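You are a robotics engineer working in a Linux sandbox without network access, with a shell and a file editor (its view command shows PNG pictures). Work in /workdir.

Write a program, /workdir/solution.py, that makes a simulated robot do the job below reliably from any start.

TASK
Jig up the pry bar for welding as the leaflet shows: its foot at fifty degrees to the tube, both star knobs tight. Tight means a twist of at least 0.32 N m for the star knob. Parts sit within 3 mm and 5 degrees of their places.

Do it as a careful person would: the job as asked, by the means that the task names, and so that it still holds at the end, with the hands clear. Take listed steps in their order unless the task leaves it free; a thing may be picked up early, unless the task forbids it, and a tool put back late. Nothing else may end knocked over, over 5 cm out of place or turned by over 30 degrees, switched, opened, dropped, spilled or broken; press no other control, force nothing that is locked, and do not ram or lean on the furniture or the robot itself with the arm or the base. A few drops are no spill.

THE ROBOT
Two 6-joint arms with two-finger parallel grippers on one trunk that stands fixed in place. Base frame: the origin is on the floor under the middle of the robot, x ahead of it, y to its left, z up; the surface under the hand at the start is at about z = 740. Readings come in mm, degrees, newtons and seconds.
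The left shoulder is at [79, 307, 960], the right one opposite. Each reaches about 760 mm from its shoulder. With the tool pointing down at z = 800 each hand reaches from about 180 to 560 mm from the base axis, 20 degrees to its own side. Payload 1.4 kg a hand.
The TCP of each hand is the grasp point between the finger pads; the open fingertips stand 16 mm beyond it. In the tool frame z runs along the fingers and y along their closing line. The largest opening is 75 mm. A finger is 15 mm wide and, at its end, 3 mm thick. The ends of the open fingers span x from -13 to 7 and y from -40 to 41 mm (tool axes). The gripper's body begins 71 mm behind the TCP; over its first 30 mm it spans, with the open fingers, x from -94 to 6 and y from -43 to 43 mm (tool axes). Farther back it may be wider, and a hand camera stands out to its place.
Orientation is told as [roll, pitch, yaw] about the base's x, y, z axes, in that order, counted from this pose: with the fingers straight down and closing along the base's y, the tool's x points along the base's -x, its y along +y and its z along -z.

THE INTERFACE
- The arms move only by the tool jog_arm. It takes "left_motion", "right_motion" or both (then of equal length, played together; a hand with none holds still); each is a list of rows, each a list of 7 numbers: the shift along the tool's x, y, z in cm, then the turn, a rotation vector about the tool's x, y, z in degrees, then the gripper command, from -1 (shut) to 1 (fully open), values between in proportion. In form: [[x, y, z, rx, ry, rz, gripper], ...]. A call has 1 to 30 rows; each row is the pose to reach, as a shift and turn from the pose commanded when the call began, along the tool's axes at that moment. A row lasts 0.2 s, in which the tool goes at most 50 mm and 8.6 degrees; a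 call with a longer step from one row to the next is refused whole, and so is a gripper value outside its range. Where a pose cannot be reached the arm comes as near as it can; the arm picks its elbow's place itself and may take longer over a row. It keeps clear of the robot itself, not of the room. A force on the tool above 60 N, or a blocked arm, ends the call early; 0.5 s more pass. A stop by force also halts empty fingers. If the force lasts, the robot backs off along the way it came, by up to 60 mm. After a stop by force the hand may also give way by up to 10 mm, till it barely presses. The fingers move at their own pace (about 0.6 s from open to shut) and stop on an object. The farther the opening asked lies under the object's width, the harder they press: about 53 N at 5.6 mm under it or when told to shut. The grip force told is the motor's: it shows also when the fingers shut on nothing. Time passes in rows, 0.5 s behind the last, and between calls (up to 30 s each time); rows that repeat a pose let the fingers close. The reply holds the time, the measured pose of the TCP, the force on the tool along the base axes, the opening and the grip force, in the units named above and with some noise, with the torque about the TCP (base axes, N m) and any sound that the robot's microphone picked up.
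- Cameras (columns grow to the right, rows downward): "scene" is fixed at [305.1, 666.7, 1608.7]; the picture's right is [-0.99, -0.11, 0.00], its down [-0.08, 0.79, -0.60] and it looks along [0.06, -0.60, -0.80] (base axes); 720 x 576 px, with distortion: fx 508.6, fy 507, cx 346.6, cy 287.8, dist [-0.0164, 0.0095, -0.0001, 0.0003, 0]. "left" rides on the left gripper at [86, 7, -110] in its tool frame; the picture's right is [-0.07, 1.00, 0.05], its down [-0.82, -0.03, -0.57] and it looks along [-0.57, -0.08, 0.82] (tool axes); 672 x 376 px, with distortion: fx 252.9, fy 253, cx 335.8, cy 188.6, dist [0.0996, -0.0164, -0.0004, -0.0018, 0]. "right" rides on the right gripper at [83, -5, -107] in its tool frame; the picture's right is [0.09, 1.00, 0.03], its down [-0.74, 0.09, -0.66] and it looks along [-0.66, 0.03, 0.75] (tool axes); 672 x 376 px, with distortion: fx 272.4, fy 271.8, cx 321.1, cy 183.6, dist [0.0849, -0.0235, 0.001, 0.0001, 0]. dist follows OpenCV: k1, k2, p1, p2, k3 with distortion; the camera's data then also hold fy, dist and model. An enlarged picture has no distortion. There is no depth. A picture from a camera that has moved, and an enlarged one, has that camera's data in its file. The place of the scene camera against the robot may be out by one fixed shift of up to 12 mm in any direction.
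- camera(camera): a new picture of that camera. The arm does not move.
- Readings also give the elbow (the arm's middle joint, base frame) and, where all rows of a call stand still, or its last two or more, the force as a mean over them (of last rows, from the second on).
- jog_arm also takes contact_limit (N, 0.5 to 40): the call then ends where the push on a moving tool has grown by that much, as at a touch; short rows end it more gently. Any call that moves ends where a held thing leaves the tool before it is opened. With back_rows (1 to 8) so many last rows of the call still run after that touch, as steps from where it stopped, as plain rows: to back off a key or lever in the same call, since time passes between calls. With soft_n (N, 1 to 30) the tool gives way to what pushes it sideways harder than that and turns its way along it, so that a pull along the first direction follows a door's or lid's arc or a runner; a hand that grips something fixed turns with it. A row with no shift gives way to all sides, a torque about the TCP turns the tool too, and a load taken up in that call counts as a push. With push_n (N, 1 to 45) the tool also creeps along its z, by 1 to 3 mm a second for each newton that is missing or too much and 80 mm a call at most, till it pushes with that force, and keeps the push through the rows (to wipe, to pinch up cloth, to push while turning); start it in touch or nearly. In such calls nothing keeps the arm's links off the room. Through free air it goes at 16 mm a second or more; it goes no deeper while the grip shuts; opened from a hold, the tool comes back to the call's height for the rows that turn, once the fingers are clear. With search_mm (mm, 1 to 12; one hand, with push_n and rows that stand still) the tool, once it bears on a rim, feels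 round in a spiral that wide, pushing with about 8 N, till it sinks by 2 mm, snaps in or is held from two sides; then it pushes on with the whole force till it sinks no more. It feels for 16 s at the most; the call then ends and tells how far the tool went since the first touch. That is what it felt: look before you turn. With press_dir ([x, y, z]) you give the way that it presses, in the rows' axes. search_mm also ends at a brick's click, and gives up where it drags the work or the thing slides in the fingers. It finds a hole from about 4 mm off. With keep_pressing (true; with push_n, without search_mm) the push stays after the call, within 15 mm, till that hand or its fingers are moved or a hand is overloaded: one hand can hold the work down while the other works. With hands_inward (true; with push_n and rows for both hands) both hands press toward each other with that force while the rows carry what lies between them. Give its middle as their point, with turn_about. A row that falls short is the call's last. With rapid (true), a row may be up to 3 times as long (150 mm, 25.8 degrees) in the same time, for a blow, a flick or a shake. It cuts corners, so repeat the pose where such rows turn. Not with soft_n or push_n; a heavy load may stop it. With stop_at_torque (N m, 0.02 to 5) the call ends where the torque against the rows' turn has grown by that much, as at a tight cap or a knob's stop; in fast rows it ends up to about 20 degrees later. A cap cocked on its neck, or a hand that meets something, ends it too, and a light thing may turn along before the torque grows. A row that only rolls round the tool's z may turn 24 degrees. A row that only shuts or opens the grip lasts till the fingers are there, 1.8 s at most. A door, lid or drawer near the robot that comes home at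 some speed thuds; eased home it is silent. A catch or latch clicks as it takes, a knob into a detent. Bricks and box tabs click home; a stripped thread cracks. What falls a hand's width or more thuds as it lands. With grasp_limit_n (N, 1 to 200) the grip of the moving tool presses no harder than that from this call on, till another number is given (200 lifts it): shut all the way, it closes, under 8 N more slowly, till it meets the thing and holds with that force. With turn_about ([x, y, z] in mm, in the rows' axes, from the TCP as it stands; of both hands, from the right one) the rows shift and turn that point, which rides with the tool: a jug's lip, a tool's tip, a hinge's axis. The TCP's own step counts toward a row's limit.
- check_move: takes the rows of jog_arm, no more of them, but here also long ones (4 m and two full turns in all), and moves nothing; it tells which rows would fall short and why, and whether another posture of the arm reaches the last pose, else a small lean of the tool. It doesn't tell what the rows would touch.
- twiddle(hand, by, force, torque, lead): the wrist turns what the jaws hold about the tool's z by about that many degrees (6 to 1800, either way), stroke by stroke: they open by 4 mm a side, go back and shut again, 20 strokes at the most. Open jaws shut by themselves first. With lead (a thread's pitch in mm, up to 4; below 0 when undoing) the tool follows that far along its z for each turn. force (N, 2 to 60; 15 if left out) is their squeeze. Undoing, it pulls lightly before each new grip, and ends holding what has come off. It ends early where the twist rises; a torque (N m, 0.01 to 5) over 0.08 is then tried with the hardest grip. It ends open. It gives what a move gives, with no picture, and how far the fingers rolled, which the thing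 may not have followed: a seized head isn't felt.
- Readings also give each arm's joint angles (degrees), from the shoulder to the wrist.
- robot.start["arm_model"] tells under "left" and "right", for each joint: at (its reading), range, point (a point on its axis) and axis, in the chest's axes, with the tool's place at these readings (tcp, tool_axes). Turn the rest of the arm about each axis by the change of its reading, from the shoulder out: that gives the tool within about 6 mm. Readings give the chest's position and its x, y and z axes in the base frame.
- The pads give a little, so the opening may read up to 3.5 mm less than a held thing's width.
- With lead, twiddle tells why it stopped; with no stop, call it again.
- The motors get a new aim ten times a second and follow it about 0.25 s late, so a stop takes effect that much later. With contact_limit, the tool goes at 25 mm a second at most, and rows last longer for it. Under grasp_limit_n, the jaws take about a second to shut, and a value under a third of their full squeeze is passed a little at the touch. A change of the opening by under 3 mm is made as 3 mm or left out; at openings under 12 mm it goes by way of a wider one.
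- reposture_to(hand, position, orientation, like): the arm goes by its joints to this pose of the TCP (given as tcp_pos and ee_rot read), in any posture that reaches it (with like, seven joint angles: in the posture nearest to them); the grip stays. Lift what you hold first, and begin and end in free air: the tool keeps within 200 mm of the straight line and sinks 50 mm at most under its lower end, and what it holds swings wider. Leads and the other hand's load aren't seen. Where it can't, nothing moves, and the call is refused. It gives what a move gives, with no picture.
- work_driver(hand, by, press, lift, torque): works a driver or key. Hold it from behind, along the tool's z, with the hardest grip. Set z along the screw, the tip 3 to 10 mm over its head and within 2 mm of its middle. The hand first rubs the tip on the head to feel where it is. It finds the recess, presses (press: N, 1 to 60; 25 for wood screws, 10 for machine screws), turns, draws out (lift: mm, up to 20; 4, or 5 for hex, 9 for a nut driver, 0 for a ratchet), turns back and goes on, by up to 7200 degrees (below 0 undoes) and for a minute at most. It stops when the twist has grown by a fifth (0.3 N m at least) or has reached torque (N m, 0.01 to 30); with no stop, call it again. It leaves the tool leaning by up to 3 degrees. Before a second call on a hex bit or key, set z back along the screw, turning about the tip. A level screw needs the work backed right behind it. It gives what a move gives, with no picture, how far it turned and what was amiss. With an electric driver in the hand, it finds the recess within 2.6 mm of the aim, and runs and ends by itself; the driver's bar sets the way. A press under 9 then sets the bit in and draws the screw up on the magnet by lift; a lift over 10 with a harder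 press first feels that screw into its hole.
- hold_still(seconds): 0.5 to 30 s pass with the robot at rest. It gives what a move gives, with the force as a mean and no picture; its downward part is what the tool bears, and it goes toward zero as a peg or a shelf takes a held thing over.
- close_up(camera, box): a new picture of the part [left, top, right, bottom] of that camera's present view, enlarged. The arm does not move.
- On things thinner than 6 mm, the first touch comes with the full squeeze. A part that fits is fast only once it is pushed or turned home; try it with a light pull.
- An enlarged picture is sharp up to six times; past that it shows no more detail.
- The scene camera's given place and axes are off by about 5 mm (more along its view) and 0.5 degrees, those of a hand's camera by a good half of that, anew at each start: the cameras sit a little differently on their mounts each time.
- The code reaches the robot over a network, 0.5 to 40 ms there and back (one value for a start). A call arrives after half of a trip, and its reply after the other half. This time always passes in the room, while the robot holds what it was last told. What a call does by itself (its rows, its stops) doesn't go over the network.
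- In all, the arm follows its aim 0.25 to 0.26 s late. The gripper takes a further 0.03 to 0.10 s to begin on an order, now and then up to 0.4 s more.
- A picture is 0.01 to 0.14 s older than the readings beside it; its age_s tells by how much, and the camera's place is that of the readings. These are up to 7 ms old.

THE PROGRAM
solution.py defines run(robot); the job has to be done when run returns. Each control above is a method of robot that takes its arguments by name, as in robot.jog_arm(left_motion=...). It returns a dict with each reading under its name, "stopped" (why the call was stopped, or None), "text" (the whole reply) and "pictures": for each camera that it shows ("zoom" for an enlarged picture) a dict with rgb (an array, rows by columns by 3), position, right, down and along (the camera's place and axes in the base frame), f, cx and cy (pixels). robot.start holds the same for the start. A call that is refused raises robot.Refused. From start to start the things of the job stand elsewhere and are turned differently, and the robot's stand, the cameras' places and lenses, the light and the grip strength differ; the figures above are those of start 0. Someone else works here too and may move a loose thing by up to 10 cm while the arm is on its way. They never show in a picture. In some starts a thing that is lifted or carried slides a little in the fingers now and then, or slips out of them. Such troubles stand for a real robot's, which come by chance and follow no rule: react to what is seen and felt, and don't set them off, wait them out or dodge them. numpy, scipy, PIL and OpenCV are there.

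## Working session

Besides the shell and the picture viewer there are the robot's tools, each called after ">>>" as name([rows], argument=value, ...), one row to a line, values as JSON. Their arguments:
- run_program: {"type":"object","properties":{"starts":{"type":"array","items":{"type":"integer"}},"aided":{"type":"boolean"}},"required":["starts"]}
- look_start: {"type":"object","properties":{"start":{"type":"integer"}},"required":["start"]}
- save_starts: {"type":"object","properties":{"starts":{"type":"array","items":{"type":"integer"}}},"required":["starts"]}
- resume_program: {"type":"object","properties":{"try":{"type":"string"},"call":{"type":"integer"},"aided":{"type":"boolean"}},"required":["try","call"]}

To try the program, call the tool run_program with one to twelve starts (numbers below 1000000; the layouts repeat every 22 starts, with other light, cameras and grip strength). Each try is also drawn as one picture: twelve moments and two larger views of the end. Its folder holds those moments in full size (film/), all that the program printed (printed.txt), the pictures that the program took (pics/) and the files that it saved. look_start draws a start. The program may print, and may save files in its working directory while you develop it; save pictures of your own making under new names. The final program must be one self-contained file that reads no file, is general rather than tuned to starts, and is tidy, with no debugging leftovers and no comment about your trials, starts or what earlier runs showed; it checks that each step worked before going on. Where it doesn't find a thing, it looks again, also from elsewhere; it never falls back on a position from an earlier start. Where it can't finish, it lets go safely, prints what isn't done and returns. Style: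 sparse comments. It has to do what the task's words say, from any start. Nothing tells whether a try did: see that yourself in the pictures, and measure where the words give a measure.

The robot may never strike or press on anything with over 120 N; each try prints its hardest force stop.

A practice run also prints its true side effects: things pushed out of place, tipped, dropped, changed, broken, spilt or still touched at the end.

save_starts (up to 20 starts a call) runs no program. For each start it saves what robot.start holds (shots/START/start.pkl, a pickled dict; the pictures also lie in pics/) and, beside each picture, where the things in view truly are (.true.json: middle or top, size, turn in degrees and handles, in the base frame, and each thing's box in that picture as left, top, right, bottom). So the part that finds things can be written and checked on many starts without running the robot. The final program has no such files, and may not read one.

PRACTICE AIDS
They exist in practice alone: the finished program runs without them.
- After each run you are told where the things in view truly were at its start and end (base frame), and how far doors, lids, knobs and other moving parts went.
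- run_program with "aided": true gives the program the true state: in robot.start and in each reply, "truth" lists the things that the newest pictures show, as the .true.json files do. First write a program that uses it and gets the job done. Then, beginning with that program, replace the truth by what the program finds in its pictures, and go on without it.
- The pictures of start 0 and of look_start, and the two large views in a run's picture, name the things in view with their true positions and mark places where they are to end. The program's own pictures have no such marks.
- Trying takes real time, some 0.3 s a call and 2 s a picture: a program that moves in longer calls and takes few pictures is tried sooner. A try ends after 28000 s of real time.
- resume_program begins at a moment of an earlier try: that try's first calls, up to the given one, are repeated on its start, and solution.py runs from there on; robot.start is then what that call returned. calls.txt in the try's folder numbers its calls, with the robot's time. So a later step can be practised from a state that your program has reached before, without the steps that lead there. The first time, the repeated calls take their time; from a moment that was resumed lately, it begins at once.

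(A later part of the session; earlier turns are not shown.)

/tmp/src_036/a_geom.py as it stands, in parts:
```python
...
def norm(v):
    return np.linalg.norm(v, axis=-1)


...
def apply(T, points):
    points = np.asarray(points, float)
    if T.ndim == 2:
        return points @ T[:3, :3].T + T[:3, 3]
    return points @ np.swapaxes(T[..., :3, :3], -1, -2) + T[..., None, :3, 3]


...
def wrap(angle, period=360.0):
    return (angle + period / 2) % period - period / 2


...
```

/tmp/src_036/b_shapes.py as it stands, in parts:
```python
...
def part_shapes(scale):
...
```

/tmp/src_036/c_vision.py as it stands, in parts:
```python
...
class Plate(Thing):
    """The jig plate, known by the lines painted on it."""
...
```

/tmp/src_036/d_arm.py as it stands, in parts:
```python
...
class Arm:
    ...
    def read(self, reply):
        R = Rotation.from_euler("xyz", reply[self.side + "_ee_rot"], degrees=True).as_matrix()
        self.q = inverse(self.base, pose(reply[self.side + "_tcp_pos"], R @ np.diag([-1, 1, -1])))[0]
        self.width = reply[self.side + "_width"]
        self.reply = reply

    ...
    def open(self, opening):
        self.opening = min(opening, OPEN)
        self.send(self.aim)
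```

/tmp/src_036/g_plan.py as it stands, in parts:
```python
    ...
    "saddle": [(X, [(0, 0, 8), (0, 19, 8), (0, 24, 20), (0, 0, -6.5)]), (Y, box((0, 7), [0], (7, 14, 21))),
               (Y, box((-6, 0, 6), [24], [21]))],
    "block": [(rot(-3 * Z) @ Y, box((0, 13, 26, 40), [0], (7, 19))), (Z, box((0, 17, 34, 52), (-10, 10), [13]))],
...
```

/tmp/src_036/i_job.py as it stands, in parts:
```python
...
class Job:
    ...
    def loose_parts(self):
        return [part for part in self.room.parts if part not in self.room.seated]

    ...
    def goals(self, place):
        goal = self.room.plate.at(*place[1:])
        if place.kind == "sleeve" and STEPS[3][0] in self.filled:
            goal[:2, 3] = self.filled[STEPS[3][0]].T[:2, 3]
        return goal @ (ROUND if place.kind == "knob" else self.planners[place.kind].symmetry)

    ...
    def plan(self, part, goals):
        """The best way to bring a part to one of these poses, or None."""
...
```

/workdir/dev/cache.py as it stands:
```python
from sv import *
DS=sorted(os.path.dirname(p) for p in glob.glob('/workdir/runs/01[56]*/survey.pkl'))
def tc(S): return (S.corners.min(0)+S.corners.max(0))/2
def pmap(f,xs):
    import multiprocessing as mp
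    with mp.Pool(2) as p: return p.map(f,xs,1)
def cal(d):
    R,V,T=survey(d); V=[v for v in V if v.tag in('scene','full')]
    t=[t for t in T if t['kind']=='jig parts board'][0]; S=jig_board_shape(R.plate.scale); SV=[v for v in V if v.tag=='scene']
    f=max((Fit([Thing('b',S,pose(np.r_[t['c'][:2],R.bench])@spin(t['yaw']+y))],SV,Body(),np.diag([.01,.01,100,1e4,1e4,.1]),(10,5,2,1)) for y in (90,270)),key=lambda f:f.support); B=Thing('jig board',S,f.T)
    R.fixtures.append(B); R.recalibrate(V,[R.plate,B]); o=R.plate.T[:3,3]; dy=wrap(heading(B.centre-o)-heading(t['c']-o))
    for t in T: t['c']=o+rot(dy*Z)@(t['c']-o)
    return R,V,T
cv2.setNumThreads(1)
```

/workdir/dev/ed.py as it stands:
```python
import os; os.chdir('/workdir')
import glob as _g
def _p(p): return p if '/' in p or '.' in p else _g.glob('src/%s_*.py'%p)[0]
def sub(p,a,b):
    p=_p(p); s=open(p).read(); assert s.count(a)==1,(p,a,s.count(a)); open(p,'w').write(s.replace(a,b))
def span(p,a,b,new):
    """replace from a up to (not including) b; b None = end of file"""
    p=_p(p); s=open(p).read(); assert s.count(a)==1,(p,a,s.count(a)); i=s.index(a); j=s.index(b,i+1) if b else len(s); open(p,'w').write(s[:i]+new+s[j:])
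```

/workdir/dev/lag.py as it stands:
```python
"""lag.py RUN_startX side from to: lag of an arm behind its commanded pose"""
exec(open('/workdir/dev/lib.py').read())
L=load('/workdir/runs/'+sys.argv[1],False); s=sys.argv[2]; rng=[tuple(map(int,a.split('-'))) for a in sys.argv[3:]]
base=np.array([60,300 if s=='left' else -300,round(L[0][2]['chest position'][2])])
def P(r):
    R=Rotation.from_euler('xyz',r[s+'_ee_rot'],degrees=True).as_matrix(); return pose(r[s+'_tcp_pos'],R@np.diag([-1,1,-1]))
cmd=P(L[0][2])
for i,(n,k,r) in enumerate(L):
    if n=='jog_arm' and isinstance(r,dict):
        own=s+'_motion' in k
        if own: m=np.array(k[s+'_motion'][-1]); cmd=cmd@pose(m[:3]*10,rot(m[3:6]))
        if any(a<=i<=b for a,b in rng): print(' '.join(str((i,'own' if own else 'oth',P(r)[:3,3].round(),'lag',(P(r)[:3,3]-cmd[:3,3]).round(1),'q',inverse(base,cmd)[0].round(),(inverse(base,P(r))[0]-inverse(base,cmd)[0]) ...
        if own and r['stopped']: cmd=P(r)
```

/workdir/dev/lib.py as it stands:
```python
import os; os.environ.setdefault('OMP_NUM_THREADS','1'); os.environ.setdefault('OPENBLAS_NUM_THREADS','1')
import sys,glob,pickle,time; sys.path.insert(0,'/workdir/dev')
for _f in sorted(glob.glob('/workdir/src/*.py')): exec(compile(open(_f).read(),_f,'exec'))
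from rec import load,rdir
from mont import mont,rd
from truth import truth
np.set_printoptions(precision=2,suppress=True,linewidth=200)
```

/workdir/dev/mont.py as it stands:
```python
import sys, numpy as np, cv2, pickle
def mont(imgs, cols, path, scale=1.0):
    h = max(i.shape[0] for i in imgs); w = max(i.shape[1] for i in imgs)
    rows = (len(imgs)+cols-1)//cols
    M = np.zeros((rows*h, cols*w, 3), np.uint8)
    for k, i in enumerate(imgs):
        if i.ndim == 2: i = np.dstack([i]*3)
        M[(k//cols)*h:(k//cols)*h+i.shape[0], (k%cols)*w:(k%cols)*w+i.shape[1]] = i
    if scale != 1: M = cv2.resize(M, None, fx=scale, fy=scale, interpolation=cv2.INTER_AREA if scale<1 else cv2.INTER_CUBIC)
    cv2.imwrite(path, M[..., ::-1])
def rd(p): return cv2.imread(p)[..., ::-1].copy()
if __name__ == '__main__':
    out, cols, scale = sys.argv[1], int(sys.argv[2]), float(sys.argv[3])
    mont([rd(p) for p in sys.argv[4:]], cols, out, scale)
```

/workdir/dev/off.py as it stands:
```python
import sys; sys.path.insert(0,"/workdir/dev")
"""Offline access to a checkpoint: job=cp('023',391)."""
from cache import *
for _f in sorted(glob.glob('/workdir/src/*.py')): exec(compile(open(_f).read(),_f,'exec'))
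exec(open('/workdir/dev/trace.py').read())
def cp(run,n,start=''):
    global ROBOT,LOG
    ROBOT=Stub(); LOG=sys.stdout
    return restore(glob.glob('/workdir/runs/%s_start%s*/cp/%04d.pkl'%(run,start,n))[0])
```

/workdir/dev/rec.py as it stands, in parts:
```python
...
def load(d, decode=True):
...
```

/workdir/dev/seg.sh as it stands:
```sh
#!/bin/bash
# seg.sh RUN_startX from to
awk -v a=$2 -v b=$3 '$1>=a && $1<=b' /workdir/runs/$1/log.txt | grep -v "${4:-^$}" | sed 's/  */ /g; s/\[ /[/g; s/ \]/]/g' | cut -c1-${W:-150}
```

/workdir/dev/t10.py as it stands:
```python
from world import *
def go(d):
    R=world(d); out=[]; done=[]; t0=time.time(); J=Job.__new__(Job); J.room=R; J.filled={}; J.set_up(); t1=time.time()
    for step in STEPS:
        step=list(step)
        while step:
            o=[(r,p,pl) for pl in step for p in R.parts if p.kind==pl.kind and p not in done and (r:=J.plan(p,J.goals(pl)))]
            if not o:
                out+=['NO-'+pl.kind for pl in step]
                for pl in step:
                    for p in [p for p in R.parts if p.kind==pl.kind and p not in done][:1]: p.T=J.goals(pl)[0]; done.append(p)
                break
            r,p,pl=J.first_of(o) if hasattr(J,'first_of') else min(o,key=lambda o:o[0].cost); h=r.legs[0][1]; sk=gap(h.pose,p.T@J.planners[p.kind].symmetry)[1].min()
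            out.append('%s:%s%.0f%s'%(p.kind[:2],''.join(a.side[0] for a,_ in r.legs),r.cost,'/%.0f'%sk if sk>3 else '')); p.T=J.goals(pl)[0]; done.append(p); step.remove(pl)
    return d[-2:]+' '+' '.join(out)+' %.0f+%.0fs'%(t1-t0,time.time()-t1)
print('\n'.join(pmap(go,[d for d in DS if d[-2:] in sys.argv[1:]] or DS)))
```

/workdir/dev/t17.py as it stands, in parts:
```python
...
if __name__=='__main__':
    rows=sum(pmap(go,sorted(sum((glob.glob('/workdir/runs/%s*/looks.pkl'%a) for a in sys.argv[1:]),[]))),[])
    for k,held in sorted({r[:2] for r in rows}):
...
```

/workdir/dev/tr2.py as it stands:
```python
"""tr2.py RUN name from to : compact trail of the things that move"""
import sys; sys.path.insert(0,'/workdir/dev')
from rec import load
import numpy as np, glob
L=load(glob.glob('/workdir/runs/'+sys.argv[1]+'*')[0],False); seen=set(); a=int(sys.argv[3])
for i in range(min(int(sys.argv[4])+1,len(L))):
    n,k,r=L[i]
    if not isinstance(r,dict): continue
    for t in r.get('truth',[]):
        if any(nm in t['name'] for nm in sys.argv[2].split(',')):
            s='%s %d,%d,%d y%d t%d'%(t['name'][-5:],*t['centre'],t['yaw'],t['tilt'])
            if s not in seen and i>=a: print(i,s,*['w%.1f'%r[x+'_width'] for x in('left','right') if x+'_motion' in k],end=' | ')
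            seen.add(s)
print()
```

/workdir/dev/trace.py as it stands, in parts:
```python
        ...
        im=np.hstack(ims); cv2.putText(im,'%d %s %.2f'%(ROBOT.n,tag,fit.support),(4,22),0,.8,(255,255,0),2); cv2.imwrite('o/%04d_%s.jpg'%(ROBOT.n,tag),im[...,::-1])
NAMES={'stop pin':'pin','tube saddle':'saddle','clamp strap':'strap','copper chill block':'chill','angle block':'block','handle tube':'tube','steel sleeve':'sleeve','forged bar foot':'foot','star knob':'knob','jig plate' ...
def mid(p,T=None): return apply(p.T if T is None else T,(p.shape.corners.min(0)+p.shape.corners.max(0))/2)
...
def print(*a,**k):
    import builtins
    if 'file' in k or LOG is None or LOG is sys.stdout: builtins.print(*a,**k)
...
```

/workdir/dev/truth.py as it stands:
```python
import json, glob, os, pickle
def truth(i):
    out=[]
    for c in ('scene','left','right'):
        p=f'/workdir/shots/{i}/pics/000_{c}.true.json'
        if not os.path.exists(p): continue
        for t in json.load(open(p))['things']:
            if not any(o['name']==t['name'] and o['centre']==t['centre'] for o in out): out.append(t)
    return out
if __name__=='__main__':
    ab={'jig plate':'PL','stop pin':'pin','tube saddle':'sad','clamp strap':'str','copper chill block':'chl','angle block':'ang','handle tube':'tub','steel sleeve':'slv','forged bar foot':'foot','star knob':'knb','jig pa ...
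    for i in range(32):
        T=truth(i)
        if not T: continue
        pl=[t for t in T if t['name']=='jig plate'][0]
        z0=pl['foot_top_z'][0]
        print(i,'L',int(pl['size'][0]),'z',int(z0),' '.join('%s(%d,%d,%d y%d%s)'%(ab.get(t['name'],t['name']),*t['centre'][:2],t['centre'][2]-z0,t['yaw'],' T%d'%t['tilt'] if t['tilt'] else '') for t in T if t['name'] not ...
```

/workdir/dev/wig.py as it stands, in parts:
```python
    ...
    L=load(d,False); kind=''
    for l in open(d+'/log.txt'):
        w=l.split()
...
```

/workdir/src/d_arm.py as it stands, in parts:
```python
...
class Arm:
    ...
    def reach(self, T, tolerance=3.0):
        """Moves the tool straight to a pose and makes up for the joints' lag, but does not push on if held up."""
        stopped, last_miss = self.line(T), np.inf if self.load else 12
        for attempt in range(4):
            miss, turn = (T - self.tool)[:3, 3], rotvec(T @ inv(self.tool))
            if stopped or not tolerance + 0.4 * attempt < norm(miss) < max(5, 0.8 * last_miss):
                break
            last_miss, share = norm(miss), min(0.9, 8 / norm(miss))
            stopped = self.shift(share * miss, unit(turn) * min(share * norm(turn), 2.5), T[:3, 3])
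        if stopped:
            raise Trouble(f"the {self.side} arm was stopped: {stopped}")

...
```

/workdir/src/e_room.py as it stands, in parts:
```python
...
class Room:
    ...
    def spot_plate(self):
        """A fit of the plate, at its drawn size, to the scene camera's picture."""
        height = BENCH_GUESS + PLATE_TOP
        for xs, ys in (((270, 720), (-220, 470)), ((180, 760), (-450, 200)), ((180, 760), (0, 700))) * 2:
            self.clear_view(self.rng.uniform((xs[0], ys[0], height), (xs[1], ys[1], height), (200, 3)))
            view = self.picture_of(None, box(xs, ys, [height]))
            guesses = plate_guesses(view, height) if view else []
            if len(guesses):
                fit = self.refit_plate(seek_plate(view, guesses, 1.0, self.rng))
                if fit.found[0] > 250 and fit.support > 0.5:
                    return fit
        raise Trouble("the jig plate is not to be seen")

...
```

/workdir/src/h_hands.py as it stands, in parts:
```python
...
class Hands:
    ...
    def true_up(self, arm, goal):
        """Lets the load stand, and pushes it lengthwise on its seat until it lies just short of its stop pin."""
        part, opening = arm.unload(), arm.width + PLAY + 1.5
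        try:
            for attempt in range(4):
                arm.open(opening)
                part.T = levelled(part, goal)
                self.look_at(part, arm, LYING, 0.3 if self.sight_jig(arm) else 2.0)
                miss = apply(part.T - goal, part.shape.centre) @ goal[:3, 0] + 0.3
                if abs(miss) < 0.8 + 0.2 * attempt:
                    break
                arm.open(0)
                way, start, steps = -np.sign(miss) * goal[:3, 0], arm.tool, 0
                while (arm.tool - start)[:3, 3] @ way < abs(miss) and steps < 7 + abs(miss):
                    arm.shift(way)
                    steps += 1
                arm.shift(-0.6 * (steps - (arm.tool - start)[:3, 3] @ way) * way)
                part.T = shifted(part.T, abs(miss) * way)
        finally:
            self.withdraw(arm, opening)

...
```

```bash
cd /workdir && sed -i 's/(Y, box((-6, 0, 6), \[24\], \[21\]))/(Y, box((-6, 0, 6), [24], (21, 24.3)))/' src/g_plan.py && cd dev && cat > t18.py <<'E'
from off import *
for s,n in (('64',173),('50',183)):
    job=cp('037',n,s); pl=[p for p in STEPS[0] if p not in job.filled]
    job=cp('037',{'64':190,'50':201}[s],s); pl=[p for p in STEPS[0] if p not in job.filled][0]
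    for p in job.loose_parts():
        if p.kind=='saddle':
            r=job.plan(p,job.goals(pl)); print(r and (r.cost,[(a.side,h.grip[:3,3].round(),h.grip[:3,2].round(1)) for a,h in r.legs]))
E
python3 t18.py; time python3 t10.py
```

```text
(np.float64(8.456570448455082), [('left', array([-9., 24., 33.]), array([ 0.7,  0. , -0.7]))])
(np.float64(8.71518752339857), [('left', array([-9., 23., 32.]), array([ 0.7,  0. , -0.7]))])
44 sa:r1 ch:r6 sa:rl7 pi:r2 pi:l2 pi:r6 bl:rl14/12 tu:lr12 sl:l6 fo:l12 st:rlr11 st:rlr11 kn:l2 kn:l3 1+20s
46 sa:l4 sa:rl6 ch:r10 pi:l2 pi:r2 pi:r2 bl:rl9 tu:l4 sl:l4 fo:l8 st:l14 st:rlrl17 kn:l2 kn:l2 1+26s
47 sa:l1 sa:l2 ch:r5 pi:l2 pi:l2 pi:r2 bl:r2 tu:l4 sl:l4 fo:l8 st:l11 st:rlrl16 kn:l2 kn:l3 1+27s
48 sa:l4 ch:r6 sa:r7 pi:r2 pi:r2 pi:r12 bl:r4 tu:l5 sl:l4 fo:l12 st:rl7 st:r8 kn:l3 kn:l3 1+23s
49 ch:r6 sa:r7 sa:rlrl17 pi:l2 pi:r2 pi:l8 bl:r2 tu:l5 sl:l4 fo:l9 st:rlr13 st:rlr19 kn:l3 kn:l6 1+25s
50 sa:l2 ch:l8 sa:l9 pi:l2 pi:l3 pi:lr9 bl:r9 tu:lrl13 sl:l4 fo:l8 st:l9 st:rl23/12 kn:l2 kn:l2 1+18s
51 sa:r4 ch:r6 sa:r8 pi:r6 pi:rl8 pi:rl10 bl:rlr13 tu:l5 sl:l4 fo:lrl20 st:r6 st:rlrl17 kn:l2 kn:l3 1+18s
52 sa:r2 sa:r2 ch:r4 pi:r2 pi:rl7 pi:rl8 bl:rlr13 tu:lrl13 sl:l4 fo:l12 st:r2 st:r6 kn:l3 kn:l6 1+25s
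53 ch:r6 sa:r6 sa:rlrl16 pi:r2 pi:r2 pi:l3 bl:r5 tu:l5 sl:l4 fo:l10 st:r10 st:rlrl17 kn:l2 kn:l3 1+27s
55 sa:r2 sa:r3 ch:r6 pi:r2 pi:l2 pi:rl8 bl:rl9 tu:lrl13 sl:l4 fo:l9 st:rlr11 st:rlr11 kn:l2 kn:l2 1+22s
54 sa:l3 sa:r4 ch:r9 pi:r2 pi:r2 pi:r6 bl:rlrl19 tu:lrl13 sl:l4 fo:r15 st:r6 st:r11 kn:l2 kn:l2 1+20s
56 sa:l2 sa:l3 ch:l4 pi:l2 pi:r2 pi:r2 bl:l2 tu:rl8 sl:r6 fo:l8 st:l3 st:l4 kn:l6 kn:r6 1+36s
57 sa:r4 ch:r6 sa:r8 pi:r2 pi:r7 pi:rl9 bl:r6 tu:l4 sl:l4 fo:lrl18 st:r6 st:rl7 kn:l2 NO-knob 1+27s
58 ch:r4 sa:r4 sa:rl6 pi:r2 pi:rl7 pi:rl11 bl:r2 tu:l4 sl:l5 fo:lrlr21 st:r4 st:rlrl16 kn:l3 kn:l8 1+21s
59 sa:r2 sa:r5 ch:r8 pi:r2 pi:l2 pi:l6 bl:rlr16 tu:lrlr20 sl:l6 fo:l12 st:rlr11 st:rlr11 kn:l3 kn:l6 1+19s
60 sa:l2 ch:r4 sa:r4 pi:r2 pi:l2 pi:r2 bl:rlr12 tu:l5 sl:l6 fo:l13 st:r11 st:rlrl16 kn:l3 kn:l5 1+26s
61 sa:r2 ch:r5 sa:rl6 pi:r2 pi:r2 pi:r7 bl:r2 tu:l5 sl:l4 fo:lrl17 st:r3 st:rlr16 kn:l2 kn:l2 1+20s
62 ch:r4 sa:l4 sa:r5 pi:r7 pi:r7 pi:rl12 bl:r2 tu:l10 sl:lr8 fo:l10 st:l14 st:rlrl17 kn:l6 NO-knob 1+20s
64 sa:l2 ch:l8 sa:l8 pi:l2 pi:l2 pi:l6 bl:lrl14 tu:lrl13 sl:l4 fo:l11 st:l6 st:rl19 kn:l2 kn:l6 1+21s
65 sa:l1 sa:l4 ch:r6 pi:r2 pi:l2 pi:lr8 bl:l3 tu:l4 sl:l4 fo:l8 st:l12 st:rlrl16 kn:l2 NO-knob 1+23s
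67 sa:l1 sa:r5 ch:r8 pi:r2 pi:r2 pi:l2 bl:r3 tu:l4 sl:l4 fo:lr18/12 st:r7 st:rlrl17 kn:l2 kn:l2 1+26s
real	4m25.256s
user	8m36.662s
sys	0m1.556s
```

```bash
cd /workdir/dev && for s in 57 62 65; do python3 why.py $s knob tube foot sleeve; done; cat world.py | head -30
```

```text
knob [459. 449. 765.] tilt 0 low -0.5 bench 739 [430, 856]
   left m 36.6 36.1 slack 6.2 lean 30 [28. 41. 97. 33. 28. 71.] board [  6. -26.  15.]
   left m 28.5 27.9 slack 6.2 lean 0 [16. 49. 81. 49. -1. 62.] board [  6. -26.  15.]
   left m 33.4 32.8 slack 6.2 lean 15 [22. 43. 91. 39. 13. 66.] board [  6. -26.  15.]
knob [ 830. -252.  761.] tilt 51 low 4.5 bench 739 [946, 776]
   right m -10.1 -9.5 slack -20.6 lean 69 [  3. 101.   5.   1.  -6. -12.] board [  81.  -17. -138.]
   right m -11.8 -10.9 slack -21.8 lean 69 [  3. 101.   5.   1.  -6. -12.] strap [  70.   -7. -114.]
   right m -14.2 -13.3 slack -23.5 lean 69 [  3. 101.   5.   0.  -6. -12.] strap [  73.  -17. -126.]
knob [811. 240. 763.] tilt 1 low -0.4 bench 737 [741, 921]
   left m -6.5 -6.1 slack -10.6 lean 60 [-2. 93. 15. 12.  8. -0.] board [  96.   -9. -123.]
   left m -5.0 -5.0 slack -10.8 lean 60 [-2. 93. 15. 12.  8. -0.] board [ 103.   16. -131.]
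   left m -10.7 -10.4 slack -11.2 lean 60 [ -8.  93.  14.  16. -23. -19.] plate [  93.   -9. -138.]
knob [719. 301. 765.] tilt 0 low 1.3 bench 737 [647, 889]
   left m 10.5 10.0 slack 6.2 lean 44 [ -2.  72.  45.  22. -19. -25.] board [ 6. 28. 15.]
   left m 11.3 10.8 slack 6.2 lean 44 [ -3.  71.  46.  21. -20. -26.] board [ 6. 28. 15.]
   left m 15.9 15.5 slack 6.2 lean 45 [ 2. 67. 55. 12.  5.  0.] board [ 6. 25. 15.]
knob [410. 588. 764.] tilt 1 low -1.1 bench 739 [474, 959]
   left m 37.6 37.2 slack 6.2 lean 30 [ 43.  40. 102.   9.  21.  32.] board [ 6. 26. 15.]
   left m 45.3 45.1 slack 6.2 lean 45 [ 47.  37. 117. -15.  31.  30.] board [ 6. 26. 15.]
   left m 12.9 12.0 slack 6.2 lean 0 [36. 63. 56. 57.  3. 29.] board [ 6. 26. 15.]
from cache import *
def world(d):
    f='/tmp/room_%s.pkl'%d[-2:]
    W=pickle.load(open('/workdir/worlds/world_%s.pkl'%d[-2:],'rb')); L=load(d,False); r=Stub(); r.start=dict(L[0][2],pictures={k:dict(p,rgb=cv2.imdecode(p['rgb'],1)) for k,p in L[0][2]['pictures'].items()})
    R=Room(r); R.fixtures=W['fixtures']; R.plate,R.leaflet=R.fixtures[:2]; R.bench=R.plate.T[2,3]-PLATE_TOP*R.plate.scale; R.shapes=part_shapes(R.plate.scale)
    R.parts=[Thing(k,R.shapes[k],T) for k,T in W['parts']]
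    for a,e in zip(R.arms,W['err']): a.error[:22]=e[:22]; a.error[22:len(e)-1]=e[22:-1]
    for a in R.arms: R.berths[a]=a.q=a.aim=R.choose_berth(a,R.likely_spots(200))
    return R
STEPS_=[('chill',CHILL_HOLE,0,0)]+[('saddle',h,0,0) for h in SADDLE_HOLES]+[('pin',h,0,0) for h in PIN_HOLES]+[('block',BLOCK_HOLES[0],0,0),('tube',CHILL_HOLE,15,0),('sleeve',CHILL_HOLE,15,0),('foot',(86.6,-74.4),0,50)]+[('strap',h,0,0) for h in STUDS]+[('knob',h,52,0) for h in STUDS]
```

```bash
cd /workdir && dev/seg.sh 037_start67 278 305 | cut -c1-150; python3 dev/lag.py 037_start67 right 286-293; dev/seg.sh 037_start69 594 622 | cut -c1-150;  python3 dev/lag.py 037_start69 right 603-609; dev/seg.sh 037_start75 874 905 | cut -c1-150; python3 dev/tr2.py 037_start75 star 870 900
```

```text
 282 379 see pin l 0.69 [0.7 0.7] d [0.2 0.2 1.5] [-0.2 2.3 0.] sc 2.9 L E[0.3 0.5 -2.2] t1/0
 286 382 see pin l 0.66 [0.6 0.7] d [0.3 -0.3 0.3] [-0.2 0.1 -0.1] sc 8.5 L E[0.1 0.9 -2.4] t2/0
 293 389 TROUBLE something keeps the fingers from the pin
 294 389 pick pin left cost 0.9 lean 15 [335. -163. 767.] [-1. -0. 20.] [0.3 0. -1.]
 298 394 see pin l 0.65 [0.7 0.] d [-0.8 0. -3.1] [1.4 0.1 -0.4] sc 0.0 L E[0. 0.7 0.8] t0/0
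 301 396 see pin l 0.63 [0.7 0.] d [0.8 -0.9 0.5] [-0. 0.1 0.] sc 0.0 L E[-0.7 -0.1 0.1] t0/0
 304 399 grasped 18.8 of 19.9 [1.3 -0.4 -0.4]
287 oth [ 224. -377. 1034.] lag [-0.2 -0.8 0.9] q [-22. -42. 123. 63. -0. -12.] [-0.5 0.3 -0.4 0.3 -0.3 -0.1] [-0.2 0.3 1.0] 28.9
288 oth [ 224. -377. 1034.] lag [-0.2 -0.8 0.9] q [-22. -42. 123. 63. -0. -12.] [-0.5 0.3 -0.4 0.3 -0.3 -0.1] [0.4 -0.3 0.6] 28.9
289 oth [ 224. -377. 1034.] lag [-0.2 -0.8 0.9] q [-22. -42. 123. 63. -0. -12.] [-0.5 0.3 -0.4 0.3 -0.3 -0.1] [0.0 -1.1 0.4] 28.9
290 oth [ 224. -377. 1034.] lag [-0.2 -0.8 0.9] q [-22. -42. 123. 63. -0. -12.] [-0.5 0.3 -0.4 0.3 -0.3 -0.1] [-0.2 -0.1 1.5] 28.9
291 oth [ 224. -377. 1034.] lag [-0.2 -0.9 0.9] q [-22. -42. 123. 63. -0. -12.] [-0.5 0.3 -0.4 0.2 -0.3 -0.2] [-0.8 0.5 0.7] 28.9
292 oth [ 224. -377. 1034.] lag [-0.2 -0.9 0.9] q [-22. -42. 123. 63. -0. -12.] [-0.5 0.3 -0.4 0.2 -0.3 -0.2] [-0.3 -0.3 0.7] 28.9
293 oth [ 224. -377. 1034.] lag [-0.2 -0.8 0.9] q [-22. -42. 123. 63. -0. -12.] [-0.5 0.3 -0.4 0.3 -0.3 -0.1] [-0.4 0.2 0.3] 28.9
 595 655 see foot l 0.80 [0.8 0.8] d [0.1 0. -0.7] [0.1 -0.3 0.] sc 1.0 S E[-0.8 1.6 1.6] t0/0
 595 655 misfit foot 1.1 mm 0.6 deg [-0. 0.8 0.7] E[-0.8 1.6 1.6] t0/0
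 596 655 pick strap left cost 5.5 lean 59 [488. -138. 780.] [-0. -1. 45.] [-0. 0.9 -0.5]
 600 662 see strap l 0.71 [0.5 0.8] d [0.2 -0.7 0.3] [0.2 -0. -0.4] sc 2.9 L E[0.8 -0.4 -0.8] t0/0
 604 664 see strap l 0.76 [0.8 0.8] d [-1.1 1. -0.] [0.4 0.3 -0.] sc 12.3 L E[-0.3 -0.3 0.2] t1/0
 609 669 TROUBLE something keeps the fingers from the strap
 610 669 pick strap left cost 5.2 lean 59 [488. -138. 780.] [-0. 22. 45.] [-0. 0.9 -0.5]
 614 674 see strap l 0.72 [0.5 0.8] d [0.3 -1.7 -1.1] [-0.3 -0.3 -0.1] sc 6.2 L E[1.6 -0.8 0.6] t1/0
 618 676 see strap l 0.71 [0.7 0.7] d [0.2 2. 1.1] [-0. 0.5 0.5] sc 2.0 L E[-0.6 -0.7 -0.2] t1/0
 622 680 grasped 21.1 of 21.3 [-3.3 -0.6 -2.8]
605 oth [ 225. -376. 1033.] lag [ 0.4 -0. -0. ] q [-22. -42. 123. 63. 0. -12.] [-0. -0.1 0.1 -0.2 -0.2 -0.5] [-0.2 -0.1 0.7] 46.2
606 oth [ 225. -376. 1033.] lag [ 0.4 -0. -0. ] q [-22. -42. 123. 63. 0. -12.] [-0. -0.1 0.1 -0.2 -0.2 -0.5] [0.7 -0.3 -0.2] 46.2
607 oth [ 225. -376. 1033.] lag [ 0.4 -0. -0. ] q [-22. -42. 123. 63. 0. -12.] [-0. -0.1 0.1 -0.2 -0.2 -0.5] [0.1 -0.2 0.8] 46.2
608 oth [ 225. -376. 1033.] lag [ 0.4 -0. -0. ] q [-22. -42. 123. 63. 0. -12.] [-0. -0.1 0.1 -0.2 -0.2 -0.5] [-0.3 0.2 1.0] 46.2
609 oth [ 225. -376. 1033.] lag [ 0.4 -0. -0. ] q [-22. -42. 123. 63. 0. -12.] [-0. -0.1 0.1 -0.2 -0.2 -0.5] [0.1 -0.8 0.2] 46.2
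 875 947 jig l 0.77 2324 [-0.8 -0.2 0.9] [0. -0.1 -0.1]
 877 947 see knob l 0.76 [0.8 0.7] d [-0.2 -0.6 -0.3] [-0.2 1.2 0.2] sc 0.5 S E[1.6 -0.4 1.2] t1/0
 877 947 misfit knob 1.4 mm 1.2 deg [0.2 -0.3 1.4] E[1.6 -0.4 1.2] t1/0
 878 947 pick knob left cost 1.2 lean 30 [632. 403. 767.] [-2. -0. 18.] [0.5 0. -0.9]
 882 952 see knob l 0.64 [0.6 0.7] d [1.2 0.1 1.2] [-0. 0.3 -0.1] sc 2.9 L E[1.4 -1. -2.4] t0/0
 885 954 see knob l 0.62 [0.6 0.6] d [-0.3 1.9 0.5] [0.3 0.1 -0.] sc 4.9 L E[-0.5 -1.5 -2.7] t0/0
 888 957 TROUBLE something keeps the fingers from the knob
 889 957 pick knob left cost 1.8 lean 29 [631. 404. 765.] [-0. 2. 18.] [0. -0.5 -0.9]
 893 961 see knob l 0.66 [0.7 0.7] d [-8.4 5.2 3.2] [-0.8 -0.3 -0.9] sc 1.7 L E[-0.1 0.1 -1.4] t0/0
 893 961 TROUBLE the knob lies otherwise than it seemed
 894 961 pick knob left cost 2.8 lean 30 [640. 410. 766.] [-6. -0. 25.] [0.5 0. -0.9]
 898 965 see knob l 0.65 [0.6 0.7] d [1.9 -1.2 0.6] [-0.1 0.2 0.3] sc 3.4 L E[1.6 -0.4 -2.9] t0/0
 901 967 see knob l 0.61 [0.6 0.6] d [-0.7 2.1 0.2] [0.2 0.1 0.1] sc 5.0 L E[-0.5 -1. -2.7] t0/0
870  knob 509,240,818 y106 t1 w35.5 | 871  knob 509,240,816 y106 t0 w35.5 | 886  knob 655,441,753 y-87 t0 w59.6 | 
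```

```bash
cd /workdir && cat dev/lag.py; python3 dev/lag.py 037_start67 left 283-291;  python3 dev/lag.py 037_start69 left 601-607;  python3 dev/lag.py 037_start75 left 883-887; python3 dev/tr2.py 037_start67 pin 283 294; python3 dev/tr2.py 037_start69 strap 600 610; python3 dev/tr2.py 037_start75 star 0 3;  dev/seg.sh 037_start85 785 830 | cut -c1-150; python3 dev/tr2.py 037_start85 star 770 830; python3 dev/mont.py /tmp/m.jpg 1 0.8 runs/037_start75/o/0885_knob.jpg runs/037_start75/o/0893_knob.jpg
```

```text
"""lag.py RUN_startX side from to: lag of an arm behind its commanded pose"""
exec(open('/workdir/dev/lib.py').read())
L=load('/workdir/runs/'+sys.argv[1],False); s=sys.argv[2]; rng=[tuple(map(int,a.split('-'))) for a in sys.argv[3:]]
base=np.array([60,300 if s=='left' else -300,round(L[0][2]['chest position'][2])])
def P(r):
    R=Rotation.from_euler('xyz',r[s+'_ee_rot'],degrees=True).as_matrix(); return pose(r[s+'_tcp_pos'],R@np.diag([-1,1,-1]))
cmd=P(L[0][2])
for i,(n,k,r) in enumerate(L):
    if n=='jog_arm' and isinstance(r,dict):
        own=s+'_motion' in k
        if own: m=np.array(k[s+'_motion'][-1]); cmd=cmd@pose(m[:3]*10,rot(m[3:6]))
        if any(a<=i<=b for a,b in rng): print(' '.join(str((i,'own' if own else 'oth',P(r)[:3,3].round(),'lag',(P(r)[:3,3]-cmd[:3,3]).round(1),'q',inverse(base,cmd)[0].round(),(inverse(base,P(r))[0]-inverse(base,cmd)[0]).round(1),r[s+'_force'],r[s+'_width'])).replace('array','').replace(',','').replace("'",'').replace('(','').replace(')','').split()))
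        if own and r['stopped']: cmd=P(r)
283 own [ 332. -155. 811.] lag [-1.9 -0.6 2.4] q [-67. 63. 52. 63. -13. 107.] [-0.1 -0.1 -0.5 0.7 0.4 -0.3] [-0.2 0.0 1.7] 44.5
284 own [ 334. -154. 806.] lag [-1.9 -0.2 0.5] q [-67. 63. 52. 63. -13. 107.] [-0.1 -0.2 0. 0.2 0.5 -0.2] [-2.7 5.3 1.5] 44.5
287 own [ 342. -153. 778.] lag [-1.1 -0.3 2.5] q [-66. 66. 53. 58. -13. 108.] [-0.1 -0. -0.6 0.8 0.2 -0.3] [-0.3 0.3 2.0] 44.5
288 own [ 343. -152. 771.] lag [-1.6 0.4 -1.8] q [-66. 66. 54. 57. -13. 108.] [-0. -0. 0.3 -0.2 0.4 -0.1] [3.3 -7.2 -1.9] 44.5
289 own [ 344. -154. 777.] lag [-1.4 -0.8 0.3] q [-66. 66. 53. 58. -13. 108.] [-0.1 -0.1 -0. 0.1 0.4 0.1] [-0.8 1.0 -1.3] 44.5
290 own [ 343. -151. 773.] lag [-1.9 1.1 -1.9] q [-66. 66. 53. 58. -13. 108.] [-0. -0.2 0.8 -0.3 0.4 0.2] [2.3 -8.1 -1.8] 44.5
291 own [ 345. -156. 778.] lag [-0.6 -1.9 1.7] q [-66. 66. 53. 58. -13. 107.] [-0. 0. -0.5 0.3 0.3 0.3] [-3.4 9.3 2.1] 44.5
601 own [ 466. -148. 821.] lag [-1.5 2.3 1.6] q [-59. 70. 45. 35. -54. -55.] [-0.1 -0.8 1.3 -0.1 -0.4 -0.7] [-4.3 6.6 1.4] 46.2
602 own [ 467. -149. 816.] lag [-1.4 2.7 -1.6] q [-59. 71. 43. 35. -54. -54.] [ 0. -1.1 2.6 -1.5 -0.1 -0.2] [1.7 -6.4 -0.8] 46.2
605 own [ 489. -142. 806.] lag [-2.5 2.6 0.4] q [-56. 73. 42. 32. -52. -51.] [-0.1 -1.5 3. -1.5 -0.4 0.1] [-4.6 6.8 1.2] 46.2
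606 own [ 492. -146. 807.] lag [-1.2 0.7 1.4] q [-56. 74. 39. 33. -52. -51.] [-0.2 -0.5 0.9 -0.3 -0.6 -0.1] [-5.3 10.1 1.3] 46.2
607 own [ 490. -143. 800.] lag [-2.1 2.3 -4.3] q [-56. 74. 41. 32. -52. -51.] [-0.1 -0.6 2.1 -1.3 -0.2 0.1] [5.5 -9.8 -1.7] 46.2
883 own [639. 431. 791.] lag [ 2. -0.5 1.5] q [ 11. 64. 54. 31. -10. -18.] [-0.1 -0.2 0.3 -0.7 0. -0.2] [-10.6 -1.7 0.7] 59.6
886 own [650. 442. 777.] lag [3.1 0.6 9.5] q [ 12. 70. 47. 32. -9. -18.] [-0.1 -0.8 -0.2 0.2 -0.5 -0.3] [-12.1 -4.3 9.8] 59.6
887 own [650. 442. 777.] lag [3.1 0.6 9.6] q [ 12. 70. 47. 32. -9. -18.] [-0.1 -0.8 -0.2 0.2 -0.5 -0.3] [-10.2 -4.7 10.2] 59.6


0  knob 564,431,753 y37 t0 | 0  knob 648,435,753 y-87 t0 | 
 786 847 lowered 6.6/1.1 3.4/1.3 -0.2/1.2 -1.0/1.1 [0.4 0.4 -1.] [-0.5, -0.7, 1.4]
 789 849 jig l 0.74 1691 [0.1 -0.3 0.] [0. 0.1 -0.1]
 791 849 see knob l 0.68 [0.7 0.] d [0.2 -0.1 -0.2] [0.9 1.9 0.4] sc 0.0 S E[-0.5 0.6 0.2] t2/0
 791 849 misfit knob 0.8 mm 1.7 deg [0.1 0.3 -0.8] E[-0.5 0.6 0.2] t2/0
 792 849 pick knob left cost 0.9 lean 1 [479. 500. 767.] [-0. -0. 20.] [0. 0. -1.]
 796 854 see knob l 0.51 [0.7 0.1] d [-11.2 0.5 -4.3] [-1.4 1.9 1.4] sc 5.1 L E[10. 6.9 5.7] t2/0
 796 854 TROUBLE the knob lies otherwise than it seemed
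 797 854 pick knob left cost 0.9 lean 13 [486. 491. 771.] [-2. -0. 25.] [0.3 0. -1.]
 801 857 see knob l 0.59 [0.7 0.5] d [5.5 1.2 -2.1] [-0.5 -1.1 -0.8] sc 8.2 L E[4.3 5.5 6.5] t1/0
 804 859 TROUBLE the knob is not where it was
 815 878 LOOKED [484. 497. 772.] 111 missing []
 816 878 pick knob left cost 1.0 lean 14 [385. 500. 766.] [2. -0. 25.] [-0.3 0. -1.]
 820 884 see knob l 0.71 [0.8 0.6] d [-0.6 -0.4 1.9] [0.7 -0.9 -0.1] sc 5.7 L E[0.2 1.2 -1.8] t2/0
 823 885 see knob l 0.67 [0.7 0.7] d [-0.1 -0.1 -0.1] [-0.4 0.7 0.1] sc 2.9 L E[0.1 1.2 -1.7] t1/0
 826 889 grasped 39.1 of 37.7 [-0.8 0.2 -0.6]
 829 890 see knob l 0.68 [0.7 0.7] d [0.4 -0. -0.6] [-1.2 0.6 -0.7] sc 1.4 L E[-0.1 0.9 -0.7] t2/0
 829 890 seat knob left lean 14
773  knob 407,322,847 y37 t1 w39.1 | 775  knob 406,322,846 y37 t1 w39.1 | 779  knob 406,322,845 y37 t1 w39.1 | 781  knob 406,324,844 y37 t1 w39.1 | 783  knob 408,324,842 y37 t1 w39.1 | 784  knob 407,324,838 y37 t1 w39.1 | 785  knob 407,323,835 y37 t1 w39.1 | 786  knob 407,323,834 y36 t0 w39.1 | 802  knob 393,501,764 y-174 t0 w62.2 | 827  knob 393,500,783 y-174 t0 w39.1 | 830  knob 417,228,866 y112 t2 w39.1 | 
```

View /tmp/m.jpg

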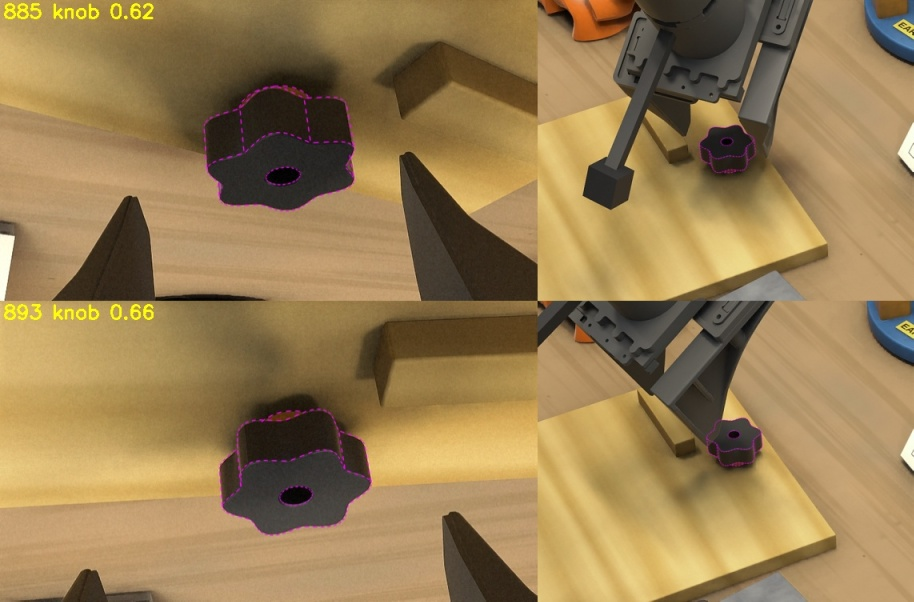

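```bash
cd /workdir && python3 - <<'E'
exec(open('/workdir/dev/ed.py').read())
sub('d','for attempt in range(4):\n            miss','for attempt in range(5):\n            miss')
sub('d','tolerance + 0.4 * attempt < norm(miss) < max(5, 0.8','tolerance + 0.7 * attempt < norm(miss) < max(6, 0.8')
E
cat > dev/score.py <<'E'
"""score.py RUNNO... : true end state against the places (aided runs); or: score.py - < 'truly, at the end' lines"""
exec(open('/workdir/dev/lib.py').read())
import re,glob
from rec import load
NAMES={'stop pin':'pin','tube saddle':'saddle','clamp strap':'strap','copper chill block':'chill','angle block':'block','handle tube':'tube','steel sleeve':'sleeve','forged bar foot':'foot','star knob':'knob','jig plate':'plate'}
S=part_shapes(1.0); P=Plate(np.eye(4),1.0)
NOM=[(p.kind,apply(P.at(p.spot,KNOB_SEAT if p.kind=='knob' else p.height,p.yaw),(S[p.kind].corners.min(0)+S[p.kind].corners.max(0))/2),p.yaw) for st in STEPS for p in st]
def score(tag,T):
    pl=[t for t in T if t[0]=='plate'][0]; T=[t for t in T if t[0] not in(None,'plate')]; M=rot(pl[2]*Z); o=pl[1]-16*Z
    for _ in range(2):
        N=[min((n for n in NOM if n[0]==t[0]),key=lambda n:norm(o+M@n[1]-t[1])) for t in T]
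        k=[i for i,t in enumerate(T) if t[0] in('pin','saddle','chill','knob') and norm(o+M@N[i][1]-t[1])<15]
        if len(k)<4: return print(tag,'incomplete')
        a=np.array([N[i][1] for i in k]); b=np.array([T[i][1] for i in k]); za,zb=((x-x.mean(0))@(1,1j,0) for x in (a,b)); c=(zb*za.conj()).sum()/(abs(za)**2).sum()
        yaw=np.degrees(np.angle(c)); M=abs(c)*rot(yaw*Z); o=b.mean(0)-M@a.mean(0)
    D=[(t[0],(t[1]-o-M@n[1])@rot((yaw+n[2])*Z),wrap(t[2]-yaw-n[2]),t[3]) for t,n in zip(T,N)]
    print(tag,len(T),'max %.1f'%max(norm(d[1]) for d in D),'tilt %d'%max(min(d[3],180-d[3]) for d in D),*['%s %s/%d'%(d[0][:2],','.join('%.1f'%v for v in d[1]),round(d[2])*(d[0]!='sleeve')) for d in D if d[0] in('tube','foot','sleeve')],'st',*['%.1f/%d'%(norm(d[1]),round(d[2])) for d in D if d[0]=='strap'],'kz',*['%.1f'%d[1][2] for d in D if d[0]=='knob'])
if sys.argv[1]=='-':
    for l in sys.stdin:
        w=l.split(); v=w[1:]; score(w[0],[(v[i],np.array(v[i+1:i+4],float),float(v[i+4]),0) for i in range(0,len(v),5)])
else:
    for d in sorted(sum((glob.glob('/workdir/runs/%s*'%a) for a in sys.argv[1:]),[])):
        if not open(d+'/log.txt').read().strip().endswith('14 2'): continue
        r=[x[2] for x in load(d,False) if isinstance(x[2],dict) and len(x[2].get('truth',[]))>12][-1]
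        score(d[-11:].replace('start',''),[(NAMES.get(t['name']),np.array(t['centre'],float),t['yaw'],t['tilt']) for t in r['truth']])
E
cd dev; python3 score.py 032 033 037
```

```text
032_47 14 max 1.6 tilt 0 tu -0.2,1.0,-0.3/1 sl -0.8,1.4,-0.1/0 fo 0.9,0.1,-0.3/0 st 0.6/0 0.6/0 kz 0.3 0.3
032_48 14 max 1.5 tilt 0 tu -0.6,0.9,-0.0/0 sl -1.3,0.5,-0.5/0 fo -0.6,0.4,-0.2/0 st 0.9/0 0.5/0 kz -0.1 -0.1
032_52 14 max 2.2 tilt 0 tu -0.6,0.9,-0.0/1 sl -1.1,1.8,0.2/0 fo -0.7,1.0,-0.0/0 st 0.3/1 0.5/0 kz -0.3 -0.3Traceback (most recent call last):
  File "/workdir/dev/score.py", line 25, in <module>
    score(d[-11:].replace('start',''),[(NAMES.get(t['name']),np.array(t['centre'],float),t['yaw'],t['tilt']) for t in r['truth']])
                                                                                         ~^^^^^^^
KeyError: 'yaw'
```

```bash
cd /workdir/dev; sed -i "s/t\['yaw'\],t\['tilt'\])/t.get('yaw',0),t.get('tilt',0))/" score.py; python3 score.py 032 033 037
```

```text
032_47 14 max 1.6 tilt 0 tu -0.2,1.0,-0.3/1 sl -0.8,1.4,-0.1/0 fo 0.9,0.1,-0.3/0 st 0.6/0 0.6/0 kz 0.3 0.3
032_48 14 max 1.5 tilt 0 tu -0.6,0.9,-0.0/0 sl -1.3,0.5,-0.5/0 fo -0.6,0.4,-0.2/0 st 0.9/0 0.5/0 kz -0.1 -0.1
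032_52 14 max 2.2 tilt 0 tu -0.6,0.9,-0.0/1 sl -1.1,1.8,0.2/0 fo -0.7,1.0,-0.0/0 st 0.3/1 0.5/0 kz -0.3 -0.3
032_54 14 max 2.1 tilt 0 tu -0.1,1.2,0.2/1 sl -0.3,2.1,0.4/0 fo 0.0,-0.4,0.2/-1 st 0.7/-1 0.1/0 kz -0.4 -0.4
032_60 14 max 2.3 tilt 0 tu 0.5,0.9,0.3/1 sl 0.9,2.1,0.3/0 fo -0.1,0.0,0.4/1 st 1.0/1 1.1/0 kz -0.0 -0.0
033_46 14 max 1.2 tilt 0 tu -1.1,-0.5,0.2/0 sl -1.0,0.5,0.5/0 fo -0.0,0.1,0.2/1 st 0.6/0 0.2/0 kz -0.1 -0.1
033_49 14 max 1.0 tilt 0 tu -0.2,0.3,-0.7/0 sl -0.1,0.1,-0.2/0 fo -0.9,0.3,0.2/0 st 0.5/1 0.7/1 kz 0.1 0.1
033_51 13 max 1.0 tilt 0 tu 0.4,-0.3,0.3/0 sl 0.2,-0.4,-0.2/0 fo -0.2,0.4,0.2/0 st 0.4/0 0.4/0 kz -0.0 -0.0
033_55 14 max 1.6 tilt 0 tu 1.0,0.4,-0.5/1 sl 0.4,1.5,-0.5/0 fo 0.7,0.1,-0.4/0 st 1.3/0 0.9/0 kz 0.1 0.1
033_59 14 max 1.1 tilt 0 tu -1.1,-0.2,-0.4/1 sl -0.9,0.3,0.4/0 fo 0.4,-0.5,-0.2/-1 st 0.8/0 0.5/0 kz 0.2 0.2
033_62 14 max 2.6 tilt 1 tu -1.3,0.8,-0.5/0 sl -1.6,2.0,0.2/0 fo 0.4,0.6,-0.3/-1 st 0.8/-1 0.5/0 kz -0.0 -0.0
037_44 14 max 2.3 tilt 0 tu -0.3,-1.0,0.3/-1 sl -1.1,-2.0,-0.3/0 fo -1.0,-0.9,0.2/2 st 0.2/0 0.5/0 kz -0.2 -0.2
037_57 14 max 1.4 tilt 0 tu -0.4,0.7,-0.7/0 sl -0.7,1.2,-0.5/0 fo -0.6,1.1,0.2/-1 st 1.0/0 0.3/0 kz 0.1 0.1
037_58 13 max 1.0 tilt 0 tu -0.8,-0.7,-0.0/0 sl -0.9,-0.4,0.3/0 fo 0.2,-0.1,-0.1/1 st 0.5/0 0.8/0 kz 0.0 0.0
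037_67 14 max 1.2 tilt 0 tu -0.5,0.7,-0.2/0 sl -1.1,0.6,-0.1/0 fo -0.5,-0.1,-0.1/0 st 0.8/0 0.3/0 kz -0.4 -0.4
037_69 14 max 2.4 tilt 0 tu 0.9,1.1,-0.3/1 sl 0.2,2.4,-0.0/0 fo 0.9,-0.3,-0.3/0 st 0.5/0 0.5/0 kz 0.3 0.3
037_70 14 max 1.4 tilt 0 tu -0.9,0.7,-0.0/1 sl -0.5,1.2,-0.5/0 fo 0.3,-0.0,-0.2/-1 st 0.4/0 0.5/0 kz -0.1 -0.1
037_74 13 max 1.1 tilt 0 tu 0.3,0.9,-0.1/0 sl 0.1,0.9,0.2/0 fo -0.6,0.9,-0.1/1 st 0.5/0 0.5/0 kz -0.3 -0.3
037_75 14 max 1.3 tilt 0 tu 1.1,-0.1,-0.8/0 sl 0.1,-0.1,-0.5/0 fo 0.1,-1.1,0.2/0 st 0.4/0 0.7/0 kz -0.1 -0.1
037_85 14 max 2.2 tilt 0 tu -1.3,0.6,0.2/0 sl -1.9,1.1,-0.2/0 fo -0.5,0.8,0.5/0 st 0.3/-1 1.1/-1 kz 0.1 0.1
037_87 14 max 2.0 tilt 0 tu 0.7,1.0,0.3/1 sl 0.7,1.8,-0.4/0 fo 1.1,-1.2,0.2/0 st 0.5/0 0.7/0 kz 0.2 0.2
```

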